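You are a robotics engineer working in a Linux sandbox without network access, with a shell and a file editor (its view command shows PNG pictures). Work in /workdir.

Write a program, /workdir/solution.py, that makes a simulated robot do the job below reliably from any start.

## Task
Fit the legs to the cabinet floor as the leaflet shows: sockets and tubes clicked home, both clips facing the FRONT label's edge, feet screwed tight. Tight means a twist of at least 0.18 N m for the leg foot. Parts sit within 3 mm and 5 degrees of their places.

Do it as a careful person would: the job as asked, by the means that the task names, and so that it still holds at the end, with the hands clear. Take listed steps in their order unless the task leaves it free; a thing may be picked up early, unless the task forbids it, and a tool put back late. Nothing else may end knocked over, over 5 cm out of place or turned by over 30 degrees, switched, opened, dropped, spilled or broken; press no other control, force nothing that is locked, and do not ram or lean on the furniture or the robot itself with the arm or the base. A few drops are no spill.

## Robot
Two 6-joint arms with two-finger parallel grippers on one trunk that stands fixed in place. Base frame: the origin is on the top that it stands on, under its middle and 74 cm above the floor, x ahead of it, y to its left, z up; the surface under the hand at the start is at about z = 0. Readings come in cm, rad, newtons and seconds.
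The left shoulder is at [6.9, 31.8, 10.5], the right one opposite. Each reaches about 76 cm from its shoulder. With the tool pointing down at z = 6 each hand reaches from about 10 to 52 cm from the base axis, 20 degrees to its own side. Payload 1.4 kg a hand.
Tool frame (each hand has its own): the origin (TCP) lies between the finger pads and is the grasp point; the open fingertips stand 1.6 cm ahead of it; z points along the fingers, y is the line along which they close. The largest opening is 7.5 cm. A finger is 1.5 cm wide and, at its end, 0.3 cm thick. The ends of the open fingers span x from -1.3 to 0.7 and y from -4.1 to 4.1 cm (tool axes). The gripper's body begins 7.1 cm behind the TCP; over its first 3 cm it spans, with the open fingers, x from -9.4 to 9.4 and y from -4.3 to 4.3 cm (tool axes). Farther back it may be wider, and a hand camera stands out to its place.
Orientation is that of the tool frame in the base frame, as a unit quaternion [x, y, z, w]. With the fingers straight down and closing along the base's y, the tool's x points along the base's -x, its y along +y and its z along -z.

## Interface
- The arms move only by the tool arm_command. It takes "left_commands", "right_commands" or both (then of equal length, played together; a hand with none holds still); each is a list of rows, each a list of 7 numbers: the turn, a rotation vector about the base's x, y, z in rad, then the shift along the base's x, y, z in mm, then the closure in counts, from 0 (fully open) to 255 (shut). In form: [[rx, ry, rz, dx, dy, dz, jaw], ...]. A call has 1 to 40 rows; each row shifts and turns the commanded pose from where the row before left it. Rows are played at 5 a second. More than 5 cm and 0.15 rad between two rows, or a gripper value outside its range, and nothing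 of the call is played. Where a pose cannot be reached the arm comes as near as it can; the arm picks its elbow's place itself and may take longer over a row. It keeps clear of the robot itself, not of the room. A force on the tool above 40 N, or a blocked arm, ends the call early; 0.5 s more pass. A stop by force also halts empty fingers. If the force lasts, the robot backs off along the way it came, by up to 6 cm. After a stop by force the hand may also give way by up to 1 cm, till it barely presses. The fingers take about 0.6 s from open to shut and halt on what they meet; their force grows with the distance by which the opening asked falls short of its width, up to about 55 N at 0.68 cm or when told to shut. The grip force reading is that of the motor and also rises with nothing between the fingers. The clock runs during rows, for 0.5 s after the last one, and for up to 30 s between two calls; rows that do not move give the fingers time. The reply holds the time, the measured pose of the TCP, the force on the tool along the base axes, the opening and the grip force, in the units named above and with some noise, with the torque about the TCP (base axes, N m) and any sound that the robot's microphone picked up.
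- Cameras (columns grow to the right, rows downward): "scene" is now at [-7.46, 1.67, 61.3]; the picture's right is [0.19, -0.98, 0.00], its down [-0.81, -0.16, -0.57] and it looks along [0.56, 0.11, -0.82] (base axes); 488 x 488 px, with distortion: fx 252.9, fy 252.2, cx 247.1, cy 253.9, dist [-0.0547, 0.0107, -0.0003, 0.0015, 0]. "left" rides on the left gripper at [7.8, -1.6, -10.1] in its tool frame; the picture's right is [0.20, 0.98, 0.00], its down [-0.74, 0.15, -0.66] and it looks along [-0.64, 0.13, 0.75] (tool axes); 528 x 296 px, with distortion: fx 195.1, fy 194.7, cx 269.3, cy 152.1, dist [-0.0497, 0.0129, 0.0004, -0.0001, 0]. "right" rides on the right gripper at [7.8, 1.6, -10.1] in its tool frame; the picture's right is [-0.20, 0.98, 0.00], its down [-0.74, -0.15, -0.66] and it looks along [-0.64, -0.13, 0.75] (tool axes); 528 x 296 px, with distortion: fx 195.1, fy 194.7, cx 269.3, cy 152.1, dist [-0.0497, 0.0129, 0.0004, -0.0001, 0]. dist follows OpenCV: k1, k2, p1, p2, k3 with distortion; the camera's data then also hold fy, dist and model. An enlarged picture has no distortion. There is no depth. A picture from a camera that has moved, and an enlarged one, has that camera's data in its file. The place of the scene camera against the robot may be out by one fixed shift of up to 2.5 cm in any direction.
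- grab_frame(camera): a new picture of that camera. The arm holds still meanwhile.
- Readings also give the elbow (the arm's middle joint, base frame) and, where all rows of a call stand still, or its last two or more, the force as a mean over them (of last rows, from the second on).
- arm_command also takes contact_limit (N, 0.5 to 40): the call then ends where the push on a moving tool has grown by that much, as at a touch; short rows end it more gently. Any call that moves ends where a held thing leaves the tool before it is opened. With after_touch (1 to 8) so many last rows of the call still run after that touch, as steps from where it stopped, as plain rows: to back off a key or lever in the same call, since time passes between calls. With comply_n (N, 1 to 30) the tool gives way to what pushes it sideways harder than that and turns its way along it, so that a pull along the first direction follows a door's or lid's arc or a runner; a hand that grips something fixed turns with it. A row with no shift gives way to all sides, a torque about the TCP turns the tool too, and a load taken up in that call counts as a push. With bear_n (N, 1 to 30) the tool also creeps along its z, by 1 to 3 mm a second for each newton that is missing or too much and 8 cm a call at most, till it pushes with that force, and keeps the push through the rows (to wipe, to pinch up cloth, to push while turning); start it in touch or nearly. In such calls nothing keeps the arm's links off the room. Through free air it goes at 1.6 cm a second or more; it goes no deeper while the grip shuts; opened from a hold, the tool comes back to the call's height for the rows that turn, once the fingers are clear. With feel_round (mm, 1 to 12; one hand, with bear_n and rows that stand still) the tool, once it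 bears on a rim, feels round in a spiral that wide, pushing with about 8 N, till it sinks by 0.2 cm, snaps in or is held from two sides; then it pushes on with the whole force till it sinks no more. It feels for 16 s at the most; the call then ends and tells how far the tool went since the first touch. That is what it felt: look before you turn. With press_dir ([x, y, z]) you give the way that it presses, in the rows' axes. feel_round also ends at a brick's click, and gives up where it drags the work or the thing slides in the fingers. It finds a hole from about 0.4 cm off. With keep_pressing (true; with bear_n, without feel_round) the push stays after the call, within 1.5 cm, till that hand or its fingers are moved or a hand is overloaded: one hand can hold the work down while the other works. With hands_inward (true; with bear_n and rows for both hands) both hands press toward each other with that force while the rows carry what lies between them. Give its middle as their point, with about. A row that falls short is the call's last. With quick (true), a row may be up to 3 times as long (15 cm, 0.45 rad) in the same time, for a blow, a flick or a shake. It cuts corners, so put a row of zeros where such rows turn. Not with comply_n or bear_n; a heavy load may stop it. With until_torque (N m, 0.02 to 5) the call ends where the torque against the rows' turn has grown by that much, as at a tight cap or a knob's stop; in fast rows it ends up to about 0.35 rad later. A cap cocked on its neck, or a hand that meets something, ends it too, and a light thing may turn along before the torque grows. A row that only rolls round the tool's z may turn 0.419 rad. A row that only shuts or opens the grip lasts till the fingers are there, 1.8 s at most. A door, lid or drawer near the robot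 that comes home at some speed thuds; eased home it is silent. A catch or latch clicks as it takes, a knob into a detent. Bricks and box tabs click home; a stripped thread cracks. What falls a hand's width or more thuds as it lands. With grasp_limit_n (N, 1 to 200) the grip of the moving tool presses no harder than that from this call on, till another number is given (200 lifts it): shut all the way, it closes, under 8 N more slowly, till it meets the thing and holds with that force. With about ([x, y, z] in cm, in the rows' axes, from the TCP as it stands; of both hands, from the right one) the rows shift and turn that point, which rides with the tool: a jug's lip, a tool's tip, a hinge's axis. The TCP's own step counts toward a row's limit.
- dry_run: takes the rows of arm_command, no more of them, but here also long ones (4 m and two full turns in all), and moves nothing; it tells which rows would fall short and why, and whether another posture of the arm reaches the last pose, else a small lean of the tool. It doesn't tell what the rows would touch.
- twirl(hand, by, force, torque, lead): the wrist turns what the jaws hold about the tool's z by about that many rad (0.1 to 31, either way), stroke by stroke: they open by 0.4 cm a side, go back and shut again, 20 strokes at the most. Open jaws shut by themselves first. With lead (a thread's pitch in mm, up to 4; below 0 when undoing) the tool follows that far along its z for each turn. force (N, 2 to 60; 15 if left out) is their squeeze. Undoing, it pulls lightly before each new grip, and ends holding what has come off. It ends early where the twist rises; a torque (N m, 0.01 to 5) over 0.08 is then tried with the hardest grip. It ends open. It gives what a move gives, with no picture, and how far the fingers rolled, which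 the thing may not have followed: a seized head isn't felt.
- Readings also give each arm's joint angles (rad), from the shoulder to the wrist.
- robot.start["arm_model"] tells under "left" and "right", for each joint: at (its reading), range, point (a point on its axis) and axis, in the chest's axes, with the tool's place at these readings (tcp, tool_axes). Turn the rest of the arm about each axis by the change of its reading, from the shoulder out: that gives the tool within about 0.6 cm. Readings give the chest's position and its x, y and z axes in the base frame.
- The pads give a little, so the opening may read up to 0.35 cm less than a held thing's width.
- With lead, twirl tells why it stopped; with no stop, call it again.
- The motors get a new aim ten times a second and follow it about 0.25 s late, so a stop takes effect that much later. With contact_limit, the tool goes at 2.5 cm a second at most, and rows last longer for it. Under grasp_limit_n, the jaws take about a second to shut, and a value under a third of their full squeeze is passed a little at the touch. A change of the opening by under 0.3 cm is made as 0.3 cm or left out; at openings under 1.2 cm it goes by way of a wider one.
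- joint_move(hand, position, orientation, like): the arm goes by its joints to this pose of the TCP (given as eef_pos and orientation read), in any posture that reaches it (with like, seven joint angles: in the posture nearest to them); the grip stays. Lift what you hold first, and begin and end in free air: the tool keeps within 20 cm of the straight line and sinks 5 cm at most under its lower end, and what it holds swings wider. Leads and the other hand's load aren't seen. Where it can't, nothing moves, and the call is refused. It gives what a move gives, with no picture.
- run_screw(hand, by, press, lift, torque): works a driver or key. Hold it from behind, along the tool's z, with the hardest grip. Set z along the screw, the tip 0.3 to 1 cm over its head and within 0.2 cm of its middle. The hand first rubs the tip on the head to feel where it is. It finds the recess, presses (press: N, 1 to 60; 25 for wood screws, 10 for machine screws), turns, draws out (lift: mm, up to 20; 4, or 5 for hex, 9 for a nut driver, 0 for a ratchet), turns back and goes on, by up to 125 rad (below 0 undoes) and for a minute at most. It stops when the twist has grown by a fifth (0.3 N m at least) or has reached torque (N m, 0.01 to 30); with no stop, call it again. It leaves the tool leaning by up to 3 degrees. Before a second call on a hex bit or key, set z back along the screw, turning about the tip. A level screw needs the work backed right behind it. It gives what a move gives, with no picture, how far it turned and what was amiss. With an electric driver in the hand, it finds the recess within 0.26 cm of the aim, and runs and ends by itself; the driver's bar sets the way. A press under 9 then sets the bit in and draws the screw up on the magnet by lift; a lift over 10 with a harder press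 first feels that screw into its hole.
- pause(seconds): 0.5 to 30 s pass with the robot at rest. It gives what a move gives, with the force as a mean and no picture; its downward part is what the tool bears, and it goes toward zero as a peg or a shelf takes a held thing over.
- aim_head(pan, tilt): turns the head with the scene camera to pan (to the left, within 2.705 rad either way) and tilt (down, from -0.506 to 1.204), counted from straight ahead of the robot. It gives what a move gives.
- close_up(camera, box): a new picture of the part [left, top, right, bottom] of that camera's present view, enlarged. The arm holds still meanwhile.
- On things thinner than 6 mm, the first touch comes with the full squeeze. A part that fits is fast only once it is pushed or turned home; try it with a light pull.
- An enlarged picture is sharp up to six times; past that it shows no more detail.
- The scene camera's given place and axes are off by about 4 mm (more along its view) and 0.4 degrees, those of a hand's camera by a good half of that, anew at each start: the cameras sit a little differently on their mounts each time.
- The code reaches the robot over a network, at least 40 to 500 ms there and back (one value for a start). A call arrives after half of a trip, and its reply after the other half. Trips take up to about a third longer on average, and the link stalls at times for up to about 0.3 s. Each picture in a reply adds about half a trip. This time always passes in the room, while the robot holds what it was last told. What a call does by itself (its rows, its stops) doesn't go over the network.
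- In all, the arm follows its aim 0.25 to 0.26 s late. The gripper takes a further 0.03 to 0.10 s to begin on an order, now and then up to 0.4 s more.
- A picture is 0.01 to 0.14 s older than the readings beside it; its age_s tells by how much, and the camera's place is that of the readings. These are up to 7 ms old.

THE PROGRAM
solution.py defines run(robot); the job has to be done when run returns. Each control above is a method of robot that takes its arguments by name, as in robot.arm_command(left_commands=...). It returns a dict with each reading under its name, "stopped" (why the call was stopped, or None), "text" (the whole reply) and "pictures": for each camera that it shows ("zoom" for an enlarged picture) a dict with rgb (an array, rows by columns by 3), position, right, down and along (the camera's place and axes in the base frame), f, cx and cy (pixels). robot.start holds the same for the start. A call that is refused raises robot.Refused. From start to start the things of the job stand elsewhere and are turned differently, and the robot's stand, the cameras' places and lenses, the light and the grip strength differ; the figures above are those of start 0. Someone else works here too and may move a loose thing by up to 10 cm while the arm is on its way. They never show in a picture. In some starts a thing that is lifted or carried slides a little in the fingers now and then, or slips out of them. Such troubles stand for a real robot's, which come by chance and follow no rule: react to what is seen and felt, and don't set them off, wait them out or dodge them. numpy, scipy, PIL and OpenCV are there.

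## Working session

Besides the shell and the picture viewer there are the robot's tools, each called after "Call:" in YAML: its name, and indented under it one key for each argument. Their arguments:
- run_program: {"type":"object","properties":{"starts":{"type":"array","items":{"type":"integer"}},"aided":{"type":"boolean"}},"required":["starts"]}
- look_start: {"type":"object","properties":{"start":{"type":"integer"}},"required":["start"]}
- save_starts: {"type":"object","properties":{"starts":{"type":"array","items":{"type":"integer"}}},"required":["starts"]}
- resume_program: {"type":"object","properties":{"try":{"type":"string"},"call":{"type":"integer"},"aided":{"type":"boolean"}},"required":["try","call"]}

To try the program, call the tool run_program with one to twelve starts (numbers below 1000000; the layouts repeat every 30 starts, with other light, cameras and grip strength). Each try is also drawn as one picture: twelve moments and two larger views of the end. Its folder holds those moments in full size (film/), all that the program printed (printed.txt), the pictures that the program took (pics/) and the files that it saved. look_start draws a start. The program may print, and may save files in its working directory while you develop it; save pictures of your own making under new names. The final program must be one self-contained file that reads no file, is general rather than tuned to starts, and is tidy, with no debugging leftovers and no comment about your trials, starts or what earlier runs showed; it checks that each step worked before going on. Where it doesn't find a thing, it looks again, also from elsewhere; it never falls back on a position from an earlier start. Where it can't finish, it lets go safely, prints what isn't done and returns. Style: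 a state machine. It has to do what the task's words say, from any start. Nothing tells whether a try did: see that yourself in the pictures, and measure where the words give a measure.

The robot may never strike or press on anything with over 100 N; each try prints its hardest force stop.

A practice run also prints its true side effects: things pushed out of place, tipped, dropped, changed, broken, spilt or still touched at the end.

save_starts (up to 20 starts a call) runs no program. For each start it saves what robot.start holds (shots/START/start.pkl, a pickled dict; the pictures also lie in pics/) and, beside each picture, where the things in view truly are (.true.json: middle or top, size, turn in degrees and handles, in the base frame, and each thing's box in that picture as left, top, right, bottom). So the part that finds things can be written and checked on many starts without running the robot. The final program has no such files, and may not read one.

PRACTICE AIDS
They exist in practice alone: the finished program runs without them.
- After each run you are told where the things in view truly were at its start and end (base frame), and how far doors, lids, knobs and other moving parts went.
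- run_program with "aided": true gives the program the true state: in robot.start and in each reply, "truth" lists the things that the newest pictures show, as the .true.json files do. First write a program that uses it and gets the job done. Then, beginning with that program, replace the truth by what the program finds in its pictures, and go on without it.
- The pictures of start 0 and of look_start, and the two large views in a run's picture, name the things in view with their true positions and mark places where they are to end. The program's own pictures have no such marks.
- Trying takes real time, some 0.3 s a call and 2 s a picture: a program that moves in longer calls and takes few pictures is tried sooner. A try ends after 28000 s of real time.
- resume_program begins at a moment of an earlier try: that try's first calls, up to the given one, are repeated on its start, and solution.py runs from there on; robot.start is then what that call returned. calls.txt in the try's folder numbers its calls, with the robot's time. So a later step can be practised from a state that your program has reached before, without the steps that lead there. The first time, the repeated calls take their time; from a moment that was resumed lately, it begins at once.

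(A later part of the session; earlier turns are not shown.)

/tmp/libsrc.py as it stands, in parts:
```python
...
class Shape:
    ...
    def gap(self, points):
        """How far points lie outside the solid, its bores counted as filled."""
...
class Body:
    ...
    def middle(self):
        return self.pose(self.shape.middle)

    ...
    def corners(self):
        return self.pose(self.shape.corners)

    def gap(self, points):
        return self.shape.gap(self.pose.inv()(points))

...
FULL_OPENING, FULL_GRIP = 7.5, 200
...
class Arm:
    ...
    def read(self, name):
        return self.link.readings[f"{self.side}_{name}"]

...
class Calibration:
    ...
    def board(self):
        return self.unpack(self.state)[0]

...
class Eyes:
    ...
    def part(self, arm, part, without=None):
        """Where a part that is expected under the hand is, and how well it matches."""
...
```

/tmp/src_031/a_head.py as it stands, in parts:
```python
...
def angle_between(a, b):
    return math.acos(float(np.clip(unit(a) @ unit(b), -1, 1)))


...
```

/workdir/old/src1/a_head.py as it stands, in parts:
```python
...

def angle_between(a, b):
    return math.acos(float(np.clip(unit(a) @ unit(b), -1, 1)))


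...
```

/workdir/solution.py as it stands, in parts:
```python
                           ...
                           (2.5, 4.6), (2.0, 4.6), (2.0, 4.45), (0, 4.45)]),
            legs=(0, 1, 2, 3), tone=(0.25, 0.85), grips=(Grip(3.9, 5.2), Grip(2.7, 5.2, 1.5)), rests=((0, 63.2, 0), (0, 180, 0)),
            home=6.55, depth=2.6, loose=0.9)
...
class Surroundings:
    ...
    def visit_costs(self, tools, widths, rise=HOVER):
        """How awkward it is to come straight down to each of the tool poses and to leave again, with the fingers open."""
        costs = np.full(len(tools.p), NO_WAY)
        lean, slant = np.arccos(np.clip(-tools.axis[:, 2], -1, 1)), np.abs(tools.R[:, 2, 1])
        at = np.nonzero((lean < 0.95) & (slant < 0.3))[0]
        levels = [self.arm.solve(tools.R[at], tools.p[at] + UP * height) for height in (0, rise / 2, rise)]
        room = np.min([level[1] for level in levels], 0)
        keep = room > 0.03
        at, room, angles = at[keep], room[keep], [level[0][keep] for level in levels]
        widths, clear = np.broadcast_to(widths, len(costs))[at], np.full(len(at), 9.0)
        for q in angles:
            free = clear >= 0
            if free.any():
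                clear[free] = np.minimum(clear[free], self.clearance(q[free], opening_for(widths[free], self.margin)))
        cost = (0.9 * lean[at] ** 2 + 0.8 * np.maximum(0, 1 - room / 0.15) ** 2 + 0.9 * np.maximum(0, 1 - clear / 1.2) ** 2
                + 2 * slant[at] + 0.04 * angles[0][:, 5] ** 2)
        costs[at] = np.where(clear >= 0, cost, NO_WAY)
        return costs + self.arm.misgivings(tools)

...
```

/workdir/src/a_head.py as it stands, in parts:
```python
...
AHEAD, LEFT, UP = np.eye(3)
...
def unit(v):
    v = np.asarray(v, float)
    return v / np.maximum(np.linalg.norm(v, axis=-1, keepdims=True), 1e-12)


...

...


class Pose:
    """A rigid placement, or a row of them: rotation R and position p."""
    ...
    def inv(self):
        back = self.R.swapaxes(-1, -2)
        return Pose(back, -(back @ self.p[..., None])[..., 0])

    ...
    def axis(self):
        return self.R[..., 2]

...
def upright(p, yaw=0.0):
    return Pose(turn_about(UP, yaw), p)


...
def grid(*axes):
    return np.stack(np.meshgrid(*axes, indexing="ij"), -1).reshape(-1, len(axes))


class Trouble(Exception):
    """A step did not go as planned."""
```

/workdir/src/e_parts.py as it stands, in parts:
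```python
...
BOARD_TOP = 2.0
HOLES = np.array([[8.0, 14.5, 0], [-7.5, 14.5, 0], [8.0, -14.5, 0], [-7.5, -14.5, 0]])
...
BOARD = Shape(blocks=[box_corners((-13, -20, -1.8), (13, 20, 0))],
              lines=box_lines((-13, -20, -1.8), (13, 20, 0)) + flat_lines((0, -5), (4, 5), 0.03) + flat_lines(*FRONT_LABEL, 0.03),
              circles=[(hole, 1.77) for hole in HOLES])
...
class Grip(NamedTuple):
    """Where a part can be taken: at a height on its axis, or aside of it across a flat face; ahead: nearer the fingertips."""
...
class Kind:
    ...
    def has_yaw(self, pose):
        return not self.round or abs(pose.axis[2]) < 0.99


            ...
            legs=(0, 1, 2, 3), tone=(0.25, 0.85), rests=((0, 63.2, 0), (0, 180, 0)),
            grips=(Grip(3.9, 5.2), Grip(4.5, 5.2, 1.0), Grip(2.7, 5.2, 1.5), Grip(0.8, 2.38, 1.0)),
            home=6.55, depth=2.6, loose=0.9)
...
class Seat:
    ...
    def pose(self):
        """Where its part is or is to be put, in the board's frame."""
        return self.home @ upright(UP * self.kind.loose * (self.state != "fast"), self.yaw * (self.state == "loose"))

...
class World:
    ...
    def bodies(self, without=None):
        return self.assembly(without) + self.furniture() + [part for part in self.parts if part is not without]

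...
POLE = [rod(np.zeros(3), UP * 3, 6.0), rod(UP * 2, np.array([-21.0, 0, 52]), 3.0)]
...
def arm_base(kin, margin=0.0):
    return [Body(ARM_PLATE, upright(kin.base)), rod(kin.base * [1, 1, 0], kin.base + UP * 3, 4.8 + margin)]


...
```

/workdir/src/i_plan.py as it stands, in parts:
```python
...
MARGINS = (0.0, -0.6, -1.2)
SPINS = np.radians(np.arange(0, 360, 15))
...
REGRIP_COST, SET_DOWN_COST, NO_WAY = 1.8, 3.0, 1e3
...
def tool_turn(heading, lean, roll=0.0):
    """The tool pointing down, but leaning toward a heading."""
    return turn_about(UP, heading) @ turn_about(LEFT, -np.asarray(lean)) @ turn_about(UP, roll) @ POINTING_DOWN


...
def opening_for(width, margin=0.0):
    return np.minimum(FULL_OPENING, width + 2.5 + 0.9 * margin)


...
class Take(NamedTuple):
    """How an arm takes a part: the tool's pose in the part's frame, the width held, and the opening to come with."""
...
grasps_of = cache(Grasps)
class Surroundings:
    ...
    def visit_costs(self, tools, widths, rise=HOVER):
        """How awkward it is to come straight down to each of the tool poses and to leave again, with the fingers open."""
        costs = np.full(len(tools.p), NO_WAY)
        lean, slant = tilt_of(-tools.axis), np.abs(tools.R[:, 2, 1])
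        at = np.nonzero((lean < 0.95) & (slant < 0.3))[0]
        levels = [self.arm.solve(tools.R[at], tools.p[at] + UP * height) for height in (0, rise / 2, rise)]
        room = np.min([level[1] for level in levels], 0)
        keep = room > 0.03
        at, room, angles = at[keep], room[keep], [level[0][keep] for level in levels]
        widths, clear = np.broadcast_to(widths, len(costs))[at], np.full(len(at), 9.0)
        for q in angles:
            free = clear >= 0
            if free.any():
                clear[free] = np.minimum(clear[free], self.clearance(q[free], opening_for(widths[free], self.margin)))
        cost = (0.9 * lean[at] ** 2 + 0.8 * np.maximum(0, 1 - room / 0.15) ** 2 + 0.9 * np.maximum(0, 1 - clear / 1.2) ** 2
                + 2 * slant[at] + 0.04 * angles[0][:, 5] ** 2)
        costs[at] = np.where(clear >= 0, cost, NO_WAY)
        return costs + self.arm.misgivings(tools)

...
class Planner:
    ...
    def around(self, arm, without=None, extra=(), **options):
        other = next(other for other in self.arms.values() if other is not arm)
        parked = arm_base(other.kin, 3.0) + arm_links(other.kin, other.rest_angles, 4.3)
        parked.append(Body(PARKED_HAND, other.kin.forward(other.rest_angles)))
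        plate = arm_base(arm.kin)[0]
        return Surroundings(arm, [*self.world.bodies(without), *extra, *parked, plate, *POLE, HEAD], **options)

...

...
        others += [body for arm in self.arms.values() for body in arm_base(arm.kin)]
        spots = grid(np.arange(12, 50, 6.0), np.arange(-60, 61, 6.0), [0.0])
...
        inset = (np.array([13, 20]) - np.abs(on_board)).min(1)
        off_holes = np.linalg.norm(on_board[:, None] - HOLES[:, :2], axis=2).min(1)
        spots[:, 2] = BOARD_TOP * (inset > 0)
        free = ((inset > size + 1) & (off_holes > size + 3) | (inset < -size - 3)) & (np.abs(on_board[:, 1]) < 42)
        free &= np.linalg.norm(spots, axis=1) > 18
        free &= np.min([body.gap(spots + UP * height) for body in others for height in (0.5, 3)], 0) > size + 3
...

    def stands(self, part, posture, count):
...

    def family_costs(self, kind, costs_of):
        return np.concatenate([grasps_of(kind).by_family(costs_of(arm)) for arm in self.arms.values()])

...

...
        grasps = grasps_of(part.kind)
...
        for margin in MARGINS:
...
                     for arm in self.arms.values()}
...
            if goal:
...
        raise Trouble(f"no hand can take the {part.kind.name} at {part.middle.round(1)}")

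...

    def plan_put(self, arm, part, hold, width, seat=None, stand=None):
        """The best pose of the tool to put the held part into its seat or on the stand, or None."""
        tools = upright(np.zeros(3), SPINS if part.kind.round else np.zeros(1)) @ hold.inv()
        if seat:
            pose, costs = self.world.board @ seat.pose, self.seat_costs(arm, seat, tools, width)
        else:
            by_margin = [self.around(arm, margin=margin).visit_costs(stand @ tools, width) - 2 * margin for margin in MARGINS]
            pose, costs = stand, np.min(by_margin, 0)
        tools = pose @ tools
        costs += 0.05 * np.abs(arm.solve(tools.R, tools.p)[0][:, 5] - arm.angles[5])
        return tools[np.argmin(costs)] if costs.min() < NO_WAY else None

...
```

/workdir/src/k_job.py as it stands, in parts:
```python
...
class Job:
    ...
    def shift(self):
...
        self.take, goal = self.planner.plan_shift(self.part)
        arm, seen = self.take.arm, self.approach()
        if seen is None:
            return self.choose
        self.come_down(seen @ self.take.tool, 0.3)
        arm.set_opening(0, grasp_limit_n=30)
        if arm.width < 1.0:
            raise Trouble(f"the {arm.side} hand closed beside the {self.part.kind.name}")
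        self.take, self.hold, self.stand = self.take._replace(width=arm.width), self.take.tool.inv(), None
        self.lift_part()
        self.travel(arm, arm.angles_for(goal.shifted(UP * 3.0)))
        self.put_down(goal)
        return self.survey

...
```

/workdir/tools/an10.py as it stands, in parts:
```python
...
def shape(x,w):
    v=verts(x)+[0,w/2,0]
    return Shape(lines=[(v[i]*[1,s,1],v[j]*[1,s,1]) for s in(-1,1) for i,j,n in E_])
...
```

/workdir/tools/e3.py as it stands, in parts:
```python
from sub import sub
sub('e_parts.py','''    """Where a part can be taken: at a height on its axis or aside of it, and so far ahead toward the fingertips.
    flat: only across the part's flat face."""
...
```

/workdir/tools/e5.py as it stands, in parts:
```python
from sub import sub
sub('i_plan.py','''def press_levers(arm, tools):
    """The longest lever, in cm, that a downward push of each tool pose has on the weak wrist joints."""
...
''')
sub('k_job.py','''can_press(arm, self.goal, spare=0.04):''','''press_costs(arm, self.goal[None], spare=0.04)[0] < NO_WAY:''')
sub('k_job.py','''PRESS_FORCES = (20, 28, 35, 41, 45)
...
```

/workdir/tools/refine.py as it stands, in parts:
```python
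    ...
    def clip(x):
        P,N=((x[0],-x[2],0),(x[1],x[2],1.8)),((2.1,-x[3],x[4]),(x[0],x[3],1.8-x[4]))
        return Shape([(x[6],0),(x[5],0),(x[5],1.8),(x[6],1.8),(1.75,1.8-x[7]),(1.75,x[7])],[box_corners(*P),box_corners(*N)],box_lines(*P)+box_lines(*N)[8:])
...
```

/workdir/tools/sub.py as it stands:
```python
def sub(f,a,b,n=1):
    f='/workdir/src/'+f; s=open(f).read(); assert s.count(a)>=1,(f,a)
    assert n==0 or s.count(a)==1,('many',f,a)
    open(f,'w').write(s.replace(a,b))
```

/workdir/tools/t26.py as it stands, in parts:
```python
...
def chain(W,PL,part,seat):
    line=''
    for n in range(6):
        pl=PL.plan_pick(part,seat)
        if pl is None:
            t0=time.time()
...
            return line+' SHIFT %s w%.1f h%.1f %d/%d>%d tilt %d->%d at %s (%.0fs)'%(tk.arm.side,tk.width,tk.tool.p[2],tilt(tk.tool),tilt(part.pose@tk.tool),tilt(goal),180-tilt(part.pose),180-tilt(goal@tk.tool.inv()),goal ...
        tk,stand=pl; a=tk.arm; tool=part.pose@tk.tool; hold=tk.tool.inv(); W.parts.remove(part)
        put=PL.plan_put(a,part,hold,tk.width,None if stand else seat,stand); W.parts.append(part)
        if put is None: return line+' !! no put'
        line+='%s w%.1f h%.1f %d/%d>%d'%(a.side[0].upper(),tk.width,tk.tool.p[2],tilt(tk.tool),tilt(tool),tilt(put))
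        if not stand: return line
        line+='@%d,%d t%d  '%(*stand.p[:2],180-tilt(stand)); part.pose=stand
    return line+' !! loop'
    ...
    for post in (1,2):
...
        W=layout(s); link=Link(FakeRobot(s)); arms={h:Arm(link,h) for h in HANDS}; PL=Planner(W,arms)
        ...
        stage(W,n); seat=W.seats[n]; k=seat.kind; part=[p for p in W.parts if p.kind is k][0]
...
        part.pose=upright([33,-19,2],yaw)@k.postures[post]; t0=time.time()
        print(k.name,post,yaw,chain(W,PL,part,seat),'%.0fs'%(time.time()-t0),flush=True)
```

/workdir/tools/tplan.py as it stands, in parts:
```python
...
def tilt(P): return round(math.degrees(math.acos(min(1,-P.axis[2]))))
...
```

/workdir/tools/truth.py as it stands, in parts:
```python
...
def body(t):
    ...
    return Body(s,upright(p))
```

```bash
cd /workdir/tools && grep -n 'def plan_shift' -A16 ../src/i_plan.py | head -30 && cat > _e.py <<'E'
from sub import sub
s=open('../src/i_plan.py').read()
a=s.index('    def plan_shift('); b=s.index('    def plan_put(')
s=s[:a]+'''    def plan_shift(self, part):
        """For a part that no chain of proper grasps brings to its seat: how to take it, if need be with the fingers
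        round it any way, and the tool's pose to let it go in a free place, as upright as can be."""
        grasps = grasps_of(part.kind)
        heading, lean, roll, rise = grid(SPINS, np.radians([0, 15, 28, 38, 46, 52]), SPINS[::2], [0, 0.6, 1.2, 1.8]).T
        any_way = part.pose.inv() @ Pose(tool_turn(heading, lean, roll), part.corners.mean(0) + np.outer(rise, UP))
        tools = Pose(np.concatenate([grasps.tools.R, any_way.R]), np.concatenate([grasps.tools.p, any_way.p]))
        widths = np.r_[grasps.widths, np.full(len(rise), FULL_OPENING)]
        unfit = np.r_[grasps.costs, 3 + rise] + 3 * np.abs(tools.R[:, 2, 1]) + 6 * np.maximum(tilt_of(-tools.axis) - 0.7, 0)
        for margin in MARGINS:
            costs = {arm: self.around(arm, part, [part], margin=margin).visit_costs(part.pose @ tools, widths) + unfit
                     for arm in self.arms.values()}
            arm = min(costs, key=lambda arm: costs[arm].min())
            best = np.argmin(costs[arm])
            goal = self.plan_release(arm, part, tools[best].inv(), widths[best]) if costs[arm][best] < NO_WAY else None
            if goal:
                return Take(arm, tools[best], widths[best], opening_for(widths[best], margin)), goal
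        raise Trouble(f"no hand can take the {part.kind.name} at {part.middle.round(1)}")

    def plan_release(self, arm, part, hold, width):
        turns = tool_turn(*grid(SPINS, np.radians(np.arange(0, 53, 4)), [0, np.pi]).T)
        held, options = Pose(turns) @ hold, []
        under = np.c_[held(part.shape.middle[None])[:, 0, :2], held(part.shape.corners)[..., 2].min(1) - 0.2]
        for spot in self.free_spots(part, 6.0)[:24]:
            tools = Pose(turns, spot - under)
            costs = self.around(arm, part).visit_costs(tools, width) + 6 * np.maximum(tilt_of(held.axis) - 0.15, 0)
            options.append((costs.min() + 0.25 * spot[2], tools[np.argmin(costs)]))
        cost, tool = min(options, key=lambda option: option[0], default=(NO_WAY, None))
        return tool if cost < NO_WAY else None

'''+s[b:]
a=s.index('    def stands('); b=s.index('    def family_costs(')
s=s[:a]+'''    def free_spots(self, part, size):
        """Places on the table or on the board with so much room round them, those between the arms first."""
        others = [body for body in self.world.bodies(part) if body.shape is not BOARD] + POLE
        others += [body for arm in self.arms.values() for body in arm_base(arm.kin)]
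        spots = grid(np.arange(12, 50, 6.0), np.arange(-60, 61, 6.0), [0.0])
        on_board = self.world.board.inv()(spots)[:, :2]
        inset = (np.array([13, 20]) - np.abs(on_board)).min(1)
        off_holes = np.linalg.norm(on_board[:, None] - HOLES[:, :2], axis=2).min(1)
        spots[:, 2] = BOARD_TOP * (inset > 0)
        free = ((inset > size + 1) & (off_holes > size + 3) | (inset < -size - 3)) & (np.abs(on_board[:, 1]) < 42)
        free &= np.linalg.norm(spots, axis=1) > 18
        free &= np.min([body.gap(spots + UP * height) for body in others for height in (0.5, 3)], 0) > size + 3
        return spots[free][np.argsort(np.linalg.norm(spots[free] - [26, 0, 0], axis=1))]

    def stands(self, part, posture, count):
        """Free places for the part in one posture."""
        if part.kind.has_yaw(posture):
            spots = self.free_spots(part, part.shape.radius)[:count]
            return [upright(spot, yaw) @ posture for spot in spots for yaw in np.arange(0, 6.2, np.pi / 6)]
        return [upright(spot) @ posture for spot in self.free_spots(part, 3.0)[:3 * count]]

'''+s[b:]
open('../src/i_plan.py','w').write(s)
sub('i_plan.py','lean, slant = np.arccos(np.clip(-tools.axis[:, 2], -1, 1)), np.abs','lean, slant = tilt_of(-tools.axis), np.abs')
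sub('a_head.py','''def angle_between(a, b):
    return math.acos(float(np.clip(unit(a) @ unit(b), -1, 1)))
''','''def tilt_of(directions):
    """The angle between unit vectors and straight up."""
    return np.arccos(np.clip(directions[..., 2], -1, 1))
''')
sub('e_parts.py','Grip(2.7, 5.2, 1.5)),','Grip(2.7, 5.2, 1.5), Grip(0.8, 2.38, 1.0)),')
sub('k_job.py','self.planner.plan_shift(self.part, self.seat)','self.planner.plan_shift(self.part)')
sub('k_job.py','"""Moves a part that no proper grasp fits to a free place, held any way."""','"""Moves a part that lies awkwardly to a free place, and lets it fall into a better posture there."""')
E
python3 _e.py; grep -n angle_between ../src/*.py dev.py; python3 - <<'E'
s=open('t26.py').read()
s=s.replace("if pl is None: return line+' !! no pick'","""if pl is None:
            t0=time.time()
            try: tk,goal=PL.plan_shift(part)
            except Trouble: return line+' !! no shift'
            return line+' SHIFT %s w%.1f h%.1f %d/%d>%d tilt %d->%d at %s (%.0fs)'%(tk.arm.side,tk.width,tk.tool.p[2],tilt(tk.tool),tilt(part.pose@tk.tool),tilt(goal),180-tilt(part.pose),180-tilt(goal@tk.tool.inv()),goal.p.round(1),time.time()-t0)""")
s=s.replace("for yaw in (0.3,2.0,4.0):","for yaw in (0.3,2.0):").replace("        part.pose=upright([33","        if (k.name,post) in (('tube',1),('tube',2),('clip',1),('foot',1)): continue\n        part.pose=upright([33")
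open('t26.py','w').write(s)
E
(python3 t26.py 0 0 > /tmp/p1.txt 2>&1 &  python3 t26.py 1 0 > /tmp/p2.txt 2>&1; wait); cat /tmp/p1.txt /tmp/p2.txt
```

```text
296:    def plan_shift(self, part, seat):
297-        """How to take a part that no proper grasp fits, with the fingers round it any way, and the tool's pose to set it down."""
298-        heading, lean, roll, rise = grid(SPINS, np.radians([0, 15, 28, 38, 46, 52]), SPINS[::2], [0, 0.6, 1.2, 1.8]).T
299-        tools = Pose(tool_turn(heading, lean, roll), part.corners.mean(0) + np.outer(rise, UP))
300-        for margin in MARGINS:
301-            for arm in self.arms.values():
302-                costs = self.around(arm, part, [part], margin=margin).visit_costs(tools, FULL_OPENING) + rise
303-                if costs.min() < NO_WAY:
304-                    take = Take(arm, part.pose.inv() @ tools[np.argmin(costs)], None, FULL_OPENING)
305-                    goal = self.plan_set_down(arm, part, take.tool.inv(), FULL_OPENING, seat)[0]
306-                    if goal:
307-                        return take, goal
308-        raise Trouble(f"no hand can take the {part.kind.name} at {part.middle.round(1)}")
309-
310-    def plan_put(self, arm, part, hold, width, seat=None, stand=None):
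311-        """The best pose of the tool to put the held part into its seat or on the stand, or None."""
312-        tools = upright(np.zeros(3), SPINS if part.kind.round else np.zeros(1)) @ hold.inv()
socket 1 0.3  SHIFT right w4.3 h3.6 105/2>52 tilt 107->53 at [ 31.3 -23.6   6.1] (2s) 24s
socket 1 2.0  SHIFT left w4.3 h3.6 60/47>48 tilt 107->12 at [ 30.4 -11.9   6. ] (1s) 23s
socket 2 0.3  SHIFT left w5.8 h1.1 135/45>52 tilt 180->83 at [ 29.2 -12.    5.1] (2s) 24s
socket 2 2.0  SHIFT right w5.8 h1.1 135/45>44 tilt 180->91 at [ 29.8 -23.2   5.1] (2s) 23s
clip 2 0.3  SHIFT right w5.9 h2.2 75/16>52 tilt 90->23 at [36.3 18.4  3.2] (1s) 66s
clip 2 2.0  SHIFT right w5.9 h2.2 90/7>52 tilt 90->38 at [36.4 18.7  3.5] (1s) 53s
foot 2 0.3  SHIFT right w2.4 h0.8 135/45>48 tilt 180->87 at [46.9 16.9  2.7] (2s) 54s
foot 2 2.0  SHIFT right w2.4 h0.8 135/45>48 tilt 180->87 at [46.9 16.9  2.7] (3s) 58s
```

```bash
cd /workdir && ls && wc -l src/*.py && cat tools/mk.sh && cat tools/dev.py
```

```text
exp
old
pics
runs
shots
solution.py
src
start0
tools
view
   109 src/a_head.py
    72 src/b_kin.py
    96 src/c_view.py
   323 src/d_shape.py
   162 src/e_parts.py
   234 src/f_arm.py
    56 src/g_calib.py
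   209 src/h_find.py
   445 src/i_plan.py
   113 src/j_eyes.py
   548 src/k_job.py
     5 src/z_run.py
  2372 total
#!/bin/bash
# mk.sh ['python lines'] : dev build;  mk.sh final : clean build
cd /workdir
if [ "$1" = final ]; then cat src/[a-z]_*.py > solution.py; else (cat src/[a-y]_*.py tools/dev.py; echo "$1") > solution.py; fi
python3 -c "import ast;ast.parse(open('solution.py').read())"


# ================= development wrapper (not part of the final program)
import pickle, time, builtins, os, io, traceback
np.set_printoptions(precision=2, suppress=True, linewidth=200)
_logf = open('log.txt', 'w', buffering=1)
def print(*a, **k): builtins.print(*a, file=_logf, **k)
_G = globals(); _N = [0]; _J = [None]; _STATE = ['']
def _t(): return _J[0].link.readings['t'] if _J[0] else 0
def _names():
    d = {id(v): k for k, v in _G.items() if isinstance(v, (type, Kind, Shape)) and not k.startswith('_') and getattr(v, '__module__', None) == Pose.__module__}
    d.update({id(k.shape): n + '.shape' for n, k in _G.items() if isinstance(k, Kind) and not n.startswith('_')}); return d
class _P(pickle.Pickler):
    def persistent_id(s, o): return 'robot' if o is s.robot else s.names.get(id(o))
class _U(pickle.Unpickler):
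    def persistent_load(s, n): return s.robot if n == 'robot' else eval(n, _G)
def _dump(obj, name):
    with open(name, 'wb') as f:
        p = _P(f); p.robot = _J[0].link.robot; p.names = _names(); p.dispatch_table = {View: lambda v: (object.__new__, (View,), {k: x for k, x in v.__dict__.items() if k in ('rgb', 'size', 'told', 'pose', 'focal', 'centre', 'dist')})} if False else {}
        p.dump(obj)
View.__getstate__ = lambda v: {k: x for k, x in v.__dict__.items() if k in ('rgb', 'size', 'told', 'pose', 'focal', 'centre', 'dist')}
_T = []; _B = [None]
def _truth(job):
    for t in _T:
        if 'cabinet' in t['name']: _B[0] = upright([*t['centre'][:2], 2], math.radians(t['yaw'] + 90))
    if not _B[0] or not job.hold: return ''
    part = job.arm.pose @ job.hold; c = part(job.part.shape.middle)
    ts = [t for t in _T if job.part.kind.name in t['name']]
    if not ts: return ''
    t = min(ts, key=lambda t: np.linalg.norm(t['centre'] - c)); home = (_B[0] @ job.seat.home)(job.part.shape.middle)
    return 'true off %s thought %s yaw %s' % ((10 * (t['centre'] - home)).round(0), (10 * (c - (job.goal @ job.hold)(job.part.shape.middle))).round(1), t['yaw'])
_call = Link.call
def _c(self, control, **kw):
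    _N[0] += 1; r = _call(self, control, **kw)
    if r.get('truth') and control in ('grab_frame', 'close_up'): _T[:] = r['truth']
    if control not in ('grab_frame', 'close_up'):
        extra = [l for l in r['text'].split('\n') if l and not l.startswith(('left_', 'right_', 'chest', 'head pan', 't:', 'right joints', 'left joints', 'taken', 'stops so far'))]
        if extra or r['stopped']: print('      ~', _N[0], r['t'], control, r['stopped'], ' | '.join(extra)[:260])
    return r
Link.call = _c
def _fs(f): return 'm%.2f n%d %s' % (f.match, f.count, (f.state * [10, 10, 10, 57.3, 57.3, 57.3]).round(1))
_FITS = []
_refine = Fit.refine
def _r(self, *a, **k):
    if self not in _FITS: _FITS.append(self)
    del _FITS[:-12]
    return _refine(self, *a, **k)
Fit.refine = _r
_K = [0]
def _shot(f, tag):
    _K[0] += 1; ims = []
    for v in f.views:
        im = (255 * (v.rgb[..., ::-1] / 255.) ** 0.7).astype(np.uint8); p, d = seen_edges(v, [b.moved(f.motion) for b in f.bodies], f.screens, 4)
        for u in np.round(v.project(p)).astype(int): im[u[1], u[0]] = (0, 0, 255)
        ims.append(im)
    if SAVE: _dump((f.views, [b.moved(f.motion) for b in f.bodies], f.screens), 'f%03d_%s.pkl' % (_K[0], tag))
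    cv2.imwrite('f%03d_%s.png' % (_K[0], tag), np.hstack(ims)); return 'f%03d' % _K[0]
def _wrap(cls, name):
    fn = getattr(cls, name)
    def w(self, *a, **k):
        _FITS.clear(); fits = _FITS
        try: return fn(self, *a, **k)
        finally:
            if fits:
                g = [f for f in fits if f.slack.max() < 1e-4]; fits = [f for f in fits if f not in g]
                f = max(fits, key=lambda f: f.match); print('    ', name, _fs(f), '(%d)' % len(fits), _shot(f, name), *['o%.2f/%d' % (x.match, x.count) for x in g])
    setattr(cls, name, w)
for _n in ('part', 'held', 'site', 'seated'): _wrap(Eyes, _n)
_wrap(Calibration, 'add')
def _after(cls, name, say):
    fn = getattr(cls, name)
    def w(self, *a, **k):
        r = fn(self, *a, **k); print('    ', name, say(self, r, *a)); return r
    setattr(cls, name, w)
def _ft(a): return 'F%s M%s w%s' % (a.read('ft_force'), a.read('moment'), a.width)
def _err(a, P): return np.r_[(a.pose.p - P.p) * 10, np.degrees(rotvec(a.pose.R @ P.R.T))].round(1)
_after(Arm, 'exert', lambda a, r, q, *x: '%s %s %s' % (x, _err(a, a.kin.forward(q)), _ft(a)))
_after(Arm, 'bear', lambda a, r, path, *x: '%s %s %s' % (x, _err(a, a.kin.forward(path[-1])), _ft(a)))
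_after(Arm, 'settle', lambda a, r, g, *x: _err(a, g))
_after(Job, 'enter', lambda j, r, g: '%s %s %s' % (r, _err(j.arm, g), _ft(j.arm)))
_follow = Arm.follow; _dragf = open('drag.txt', 'w', buffering=1)
def _f(a, path, opening=None, **k):
    before = a.angles; _follow(a, path, opening, **k); e = np.vstack([before, path])[-4:]
    if a.aim is None: return print('      ~ resync after follow', len(path), _N[0], (a.angles - path[-1]).round(3))
    builtins.print(int(a.side == 'left'), len(path), int(a.jaw > 250), *np.r_[a.angles, e[-1] - e[0], a.angles - before, a.aim - a.motor_angles, a.angles - path[-1]].round(4), file=_dragf)
Arm.follow = _f
_after(Arm, 'grip', lambda a, r, *x: _ft(a))
def _tilt(P): return round(math.degrees(math.acos(np.clip(-P.axis[2], -1, 1))))
def _state(name):
    fn = getattr(Job, name)
    def w(self):
        _J[0] = self; c0 = time.process_time()
        if name not in ('choose',): _dump((name, self), ('stock%04d.pkl' if name == 'take_stock' else 's%04d.pkl') % _N[0])
        info = ''
        if name == 'pick': info = '%s %s at %s tilt %d grasp %d w%.1f tool %d stand %s' % (self.take.arm.side, self.seat, self.part.middle.round(1), 180 - _tilt(self.part.pose), _tilt(self.take.tool), self.take.width, _tilt(self.part.pose @ self.take.tool), self.stand and self.stand.p)
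        if name == 'insert': info = _truth(self)
        if name in ('screw', 'regrip'): info = str(self.seat)
        if name != 'choose': print('[%d] t=%.0f %s %s' % (_N[0], _t(), name.upper(), info))
        r = fn(self)
        if name in ('take_stock', 'search'):
            w_ = self.world; print('     board', w_.board.p, round(w_.board.yaw, 3), 'leaflet', w_.leaflet.p, 'holder', w_.holder and w_.holder.p)
            print('     ', [(p.kind.name, *p.middle[:2].round(1).tolist(), 180 - _tilt(p.pose), round(float(p.score), 2)) for p in w_.parts], 'cpu %.1f' % (time.process_time() - c0))
        if name == 'take_stock': self.wides = self.tiles = None
        if name in ('recover', 'put_back') and _T: print('      truth', [(t['name'].split()[-1], *np.round(t['centre'], 1).tolist(), t.get('tilt')) for t in _T if 'holder' not in t['name']])
        if name == 'calibrate':
            for a in self.arms.values(): print('     ', a.side, np.degrees(a.offsets), a.mount_error.p)
            print('      head', self.eyes.head_shift, 'rms', np.sqrt(np.mean(self.calibration.residuals(self.calibration.state)[39:] ** 2)).round(2))
        if STOP and STOP(self, name): return None
        return r
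    w.__name__ = name; setattr(Job, name, w)
for _n in 'survey calibrate take_stock search choose pick carry set_down put_back align insert regrip press set_clip screw inspect recover give_up'.split(): _state(_n)
RESUME = STOP = AS = SAVE = None
def run(robot):
    try:
        if RESUME:
            u = _U(open('/workdir/runs/' + RESUME, 'rb')); u.robot = robot; name, job = u.load(); _J[0] = job; _N[0] = int(RESUME[-8:-4])
            job.link.readings.update(robot.start); job.__dict__ = {'origin': None, 'carries': 0, **job.__dict__}; job.run(getattr(job, AS or name))
        else:
            job = Job(robot); job.run(job.survey)
        print('END t=%.0f setbacks %d cpu %.0f' % (_t(), job.setbacks, time.process_time()))
        builtins.print('t=%.0f setbacks %d fast %d' % (_t(), job.setbacks, sum(s.state == 'fast' for s in job.world.seats)))
    except Exception:
        print(traceback.format_exc()); builtins.print(traceback.format_exc()[-400:])
```

```bash
cd /workdir && cat src/a_head.py src/b_kin.py src/c_view.py
```

```text
"""Fits four legs (socket, tube, clip, foot) to a cabinet floor. Lengths are in cm, angles in rad."""
import math
from functools import cache, cached_property
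from typing import NamedTuple

import cv2
import numpy as np
from scipy import ndimage
from scipy.optimize import least_squares, linear_sum_assignment
from scipy.spatial import ConvexHull
from scipy.spatial.transform import Rotation

AHEAD, LEFT, UP = np.eye(3)
HANDS = ("left", "right")


def unit(v):
    v = np.asarray(v, float)
    return v / np.maximum(np.linalg.norm(v, axis=-1, keepdims=True), 1e-12)


def turn(rotvec):
    return Rotation.from_rotvec(rotvec).as_matrix()


def turn_about(axis, angle):
    return turn(np.multiply.outer(angle, axis))


def rotvec(matrix):
    return Rotation.from_matrix(matrix).as_rotvec()


def wrap(angle):
    return (angle + np.pi) % (2 * np.pi) - np.pi


def turn_between(a, b):
    """The shortest rotation that takes direction a to direction b."""
    a, b = unit(a), unit(b)
    axis = np.cross(a, b)
    sine = np.linalg.norm(axis)
    if sine < 1e-9:
        return np.eye(3) if a @ b > 0 else turn(np.pi * unit(np.cross(a, [0.6, 0.8, 0.1])))
    return turn(axis / sine * math.atan2(sine, a @ b))


def tilt_of(directions):
    """The angle between unit vectors and straight up."""
    return np.arccos(np.clip(directions[..., 2], -1, 1))


class Pose:
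    """A rigid placement, or a row of them: rotation R and position p."""

    def __init__(self, R=None, p=None):
        self.R = np.eye(3) if R is None else np.array(R, float)
        self.p = np.zeros(3) if p is None else np.array(p, float)
        if self.R.ndim > self.p.ndim + 1:
            self.p = np.tile(self.p, (len(self.R), 1))
        elif self.R.ndim < self.p.ndim + 1:
            self.R = np.tile(self.R, (len(self.p), 1, 1))

    def __getitem__(self, index):
        return Pose(self.R[index], self.p[index])

    def __matmul__(self, other):
        return Pose(self.R @ other.R, (self.R @ other.p[..., None])[..., 0] + self.p)

    def __call__(self, points):
        return np.asarray(points, float) @ self.R.swapaxes(-1, -2) + (self.p if self.p.ndim == 1 else self.p[:, None])

    def inv(self):
        back = self.R.swapaxes(-1, -2)
        return Pose(back, -(back @ self.p[..., None])[..., 0])

    def shifted(self, shift):
        return Pose(self.R, self.p + shift)

    def turned(self, R, about):
        return Pose(R, about) @ self.shifted(-about)

    def toward(self, other, share):
        return Pose(turn(share * rotvec(other.R @ self.R.T)) @ self.R, self.p + share * (other.p - self.p))

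    @property
    def axis(self):
        return self.R[..., 2]

    @property
    def yaw(self):
        return math.atan2(self.R[1, 0] - self.R[0, 1], self.R[0, 0] + self.R[1, 1])


def upright(p, yaw=0.0):
    return Pose(turn_about(UP, yaw), p)


def small_motion(state):
    return Pose(turn(state[3:]), state[:3])


def grid(*axes):
    return np.stack(np.meshgrid(*axes, indexing="ij"), -1).reshape(-1, len(axes))


class Trouble(Exception):
    """A step did not go as planned."""


# ---------------------------------------------------------------- arm geometry

SHOULDER_OUT, UPPER_ARM, WRIST_LINK = 2.0, 26.4, 7.4
FOREARM = np.array([24.5, 6.0])
TCP_FROM_WRIST = np.array([4.4, 0.0, 16.625])
TOOL_AT_ZERO = np.array([[0.0, 0, 1], [0, 1, 0], [-1, 0, 0]])


class Kinematics:
    """One arm. Its six angles are counted as on the right arm, with the wrist's yaw from its middle."""

    def __init__(self, model, chest):
        joints = [0, 1, 3, 4, 5, 6]
        side = np.sign(model["axis"][0][2])
        self.sign = np.array([side, 1, 1, 1, side, side])
        self.zero = np.array([0, 0, 0, 0, np.pi / 2, 0])
        ends = (np.array(model["range"])[joints] - self.zero[:, None]) * self.sign[:, None]
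        self.low, self.high = ends.min(1), ends.max(1)
        self.base = np.array([model["point"][0][0], model["point"][0][1], model["point"][1][2] + chest[2]])

    def from_reading(self, angles):
        return (np.array(angles)[[0, 1, 3, 4, 5, 6]] - self.zero) * self.sign

    def to_reading(self, q):
        return np.insert(q * self.sign + self.zero, 2, 0.0).tolist()

    def chain(self, q):
        """Points on the joints' axes, the axes, and the tool's pose; takes one set of angles or a row of them."""
        q = np.asarray(q).T
        swing = turn_about(UP, q[0])
        upper = swing @ turn_about(LEFT, q[1])
        fore = upper @ turn_about(LEFT, q[2] - np.pi / 2)
        link = fore @ turn_about(LEFT, q[3])
        tool = link @ turn_about(UP, -q[4]) @ turn_about(AHEAD, q[5]) @ TOOL_AT_ZERO
        shoulder = self.base + swing[..., 0] * SHOULDER_OUT
        elbow = shoulder + upper[..., 2] * UPPER_ARM
        knuckle = elbow + fore @ [FOREARM[0], 0, FOREARM[1]]
        wrist = knuckle + link[..., 0] * WRIST_LINK
        points = np.stack([self.base + 0 * wrist, shoulder, elbow, knuckle, wrist, wrist], -2)
        axes = np.stack([swing[..., 2], *[swing[..., 1]] * 3, -link[..., 2], tool[..., 2]], -2)
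        return points, axes, Pose(tool, wrist + tool @ TCP_FROM_WRIST)

    def forward(self, q):
        return self.chain(q)[2]

    def jacobian(self, q):
        points, axes, tool = self.chain(q)
        return np.vstack([np.cross(axes, tool.p - points).T, axes.T])

    def inverse(self, R, p, offsets=0.0):
        """Joint angles and the room left to the nearest limit (below 0: out of reach); takes arrays of poses.
        The limits hold for the joints and for their motors, which read less by the offsets."""
        wrist = p - R @ TCP_FROM_WRIST - self.base
        swing = np.arctan2(wrist[..., 1], wrist[..., 0])
        out = np.stack([np.cos(swing), np.sin(swing), 0 * swing], -1)
        side = np.stack([-np.sin(swing), np.cos(swing), 0 * swing], -1)
        along = R[..., 2]
        pitch = np.arctan2(-along[..., 2], (along * out).sum(-1))
        yaw = -np.arcsin(np.clip((along * side).sum(-1), -1, 1))
        link_up = out * np.sin(pitch)[..., None] + UP * np.cos(pitch)[..., None]
        roll = np.arctan2((R[..., 1] * link_up).sum(-1), -(R[..., 0] * link_up).sum(-1))
        r = np.hypot(wrist[..., 0], wrist[..., 1]) - SHOULDER_OUT - WRIST_LINK * np.cos(pitch)
        h = wrist[..., 2] + WRIST_LINK * np.sin(pitch)
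        span, fore = np.hypot(r, h), np.linalg.norm(FOREARM)
        bend = np.arccos(np.clip((span ** 2 - UPPER_ARM ** 2 - fore ** 2) / (2 * UPPER_ARM * fore), -1, 1))
        shoulder = np.arctan2(r, h) - np.arctan2(fore * np.sin(bend), UPPER_ARM + fore * np.cos(bend))
        elbow = bend + math.atan2(FOREARM[1], FOREARM[0])
        q = np.stack([swing, shoulder, elbow, pitch + np.pi / 2 - shoulder - elbow, yaw, roll], -1)
        room = np.minimum(q - self.low - np.maximum(offsets, 0), self.high - q + np.minimum(offsets, 0)).min(-1)
        return q, np.minimum(room, np.minimum(0.5 * (bend - 0.3), 0.1 * (r + WRIST_LINK * np.cos(pitch) - 6.0)))


# ---------------------------------------------------------------- pictures

CLEAR_EDGE = 2.5


class View:
    """A picture with its camera. The camera's frame has x to the right, y down and z along the view."""

    def __init__(self, picture):
        self.rgb = np.asarray(picture["rgb"])
        self.size = np.array(self.rgb.shape[1::-1])
        u, _, vt = np.linalg.svd(np.array([picture[k] for k in ("right", "down", "along")], float).T)
        self.told = Pose(u @ vt, picture["position"])
        self.pose = self.told
        self.focal = np.array([picture["f"], picture.get("fy", picture["f"])], float)
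        self.centre = np.array([picture["cx"], picture["cy"]], float)
        self.dist = np.array(picture.get("dist", np.zeros(5)), float)

    def distort(self, xy):
        k1, k2, p1, p2, k3 = self.dist
        x, y = xy[..., 0], xy[..., 1]
        rr = np.minimum(x * x + y * y, 4.0)
        gain = 1 + rr * (k1 + rr * (k2 + rr * k3))
        return np.stack([x * gain + 2 * p1 * x * y + p2 * (rr + 2 * x * x),
                         y * gain + p1 * (rr + 2 * y * y) + 2 * p2 * x * y], -1)

    def pixels(self, local):
        """Pixels of points that are given in the camera's frame."""
        return self.distort(local[..., :2] / np.maximum(local[..., 2:], 0.1)) * self.focal + self.centre

    def project(self, points):
        return self.pixels(self.pose.inv()(points))

    def rays(self, pixels):
        seen = (np.asarray(pixels, float) - self.centre) / self.focal
        xy = seen
        for _ in range(8 if self.dist.any() else 0):
            xy = xy + seen - self.distort(xy)
        return unit(np.concatenate([xy, np.ones_like(xy[..., :1])], -1)) @ self.pose.R.T

    def on_level(self, pixels, height):
        rays = self.rays(pixels)
        return self.pose.p + rays * ((height - self.pose.p[2]) / np.minimum(rays[..., 2:], -1e-3))

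    def holds(self, pixels, margin=0.0):
        return ((pixels >= margin) & (pixels <= self.size - 1 - margin)).all(-1)

    def scale_at(self, point):
        """Pixels per cm at that point."""
        return self.focal[0] / max(self.pose.inv()(point)[2], 1.0)

    @cached_property
    def tones(self):
        """The picture, smoothed, with the dark tones spread."""
        return cv2.GaussianBlur(255 * (self.rgb.astype(np.float32) / 255) ** 0.7, (0, 0), 0.8)

    @cached_property
    def colours(self):
        """For each pixel its warmth (red against blue), its greenness and its brightness."""
        red, green, blue = np.moveaxis(cv2.GaussianBlur(self.rgb.astype(np.float32), (0, 0), 1.2) + 8, 2, 0)
        return np.dstack([np.log(red / blue), np.log(green * green / red / blue), (red + green + blue) / 3])

    @cached_property
    def wood(self):
        """The colours of the table's top in this picture."""
        colours = self.colours[::3, ::3].reshape(-1, 3)
        wooden = (colours[:, 0] > 0.38) & (colours[:, 0] < 0.72) & (colours[:, 2] > 50)
        return np.median(colours[wooden], 0) if wooden.mean() > 0.03 else np.array([0.55, 0.12, 110.0])

    @cached_property
    def edge_field(self):
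        """For each pixel, how clear its edge is (0 to 1) times the cosine and sine of twice the edge's direction."""
        gx, gy = (cv2.Sobel(self.tones, cv2.CV_32F, *d, scale=1 / 8) for d in ((1, 0), (0, 1)))
        field = np.dstack([(gx * gx - gy * gy).mean(2), 2 * (gx * gy).mean(2)])
        energy = np.linalg.norm(field, axis=2, keepdims=True)
        return field / (energy + CLEAR_EDGE ** 2)

    def sample(self, image, pixels):
        flat = np.asarray(pixels, np.float32).reshape(len(pixels), -1, 2)
        values = cv2.remap(image, flat, None, cv2.INTER_LINEAR, borderMode=cv2.BORDER_REPLICATE)
        return values.reshape(np.shape(pixels)[:-1] + image.shape[2:])

    def edges_near(self, pixels, normals, reach):
        """For each pixel, the offset along its normal to the likeliest edge, and how clear that is (0 to 1)."""
        steps = np.arange(-math.ceil(reach) - 1.5, math.ceil(reach) + 1.6, 0.5)
        along = normals[:, ::-1] * [1, -1]
        line = pixels[:, None] + steps[None, :, None] * normals[:, None]
        profile = sum(self.sample(self.tones, line + side * along[:, None]) for side in (-1.5, 0, 1.5)) / 3
        slope = np.sqrt(((profile[:, 2:] - profile[:, :-2]) ** 2).mean(2))
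        before, here, after, steps = slope[:, :-2], slope[:, 1:-1], slope[:, 2:], steps[2:-2]
        clear = np.where((here >= before) & (here > after), here ** 2 / (here ** 2 + CLEAR_EDGE ** 2), 0)
        best = np.argmax(clear * here ** 0.25 * np.exp(-(1.4 * steps / reach) ** 2), 1)
        a, b, c, clear = (v[np.arange(len(best)), best] for v in (before, here, after, clear))
        return steps[best] + 0.25 * np.clip((c - a) / np.maximum(2 * b - a - c, 1e-6), -1, 1), clear
```

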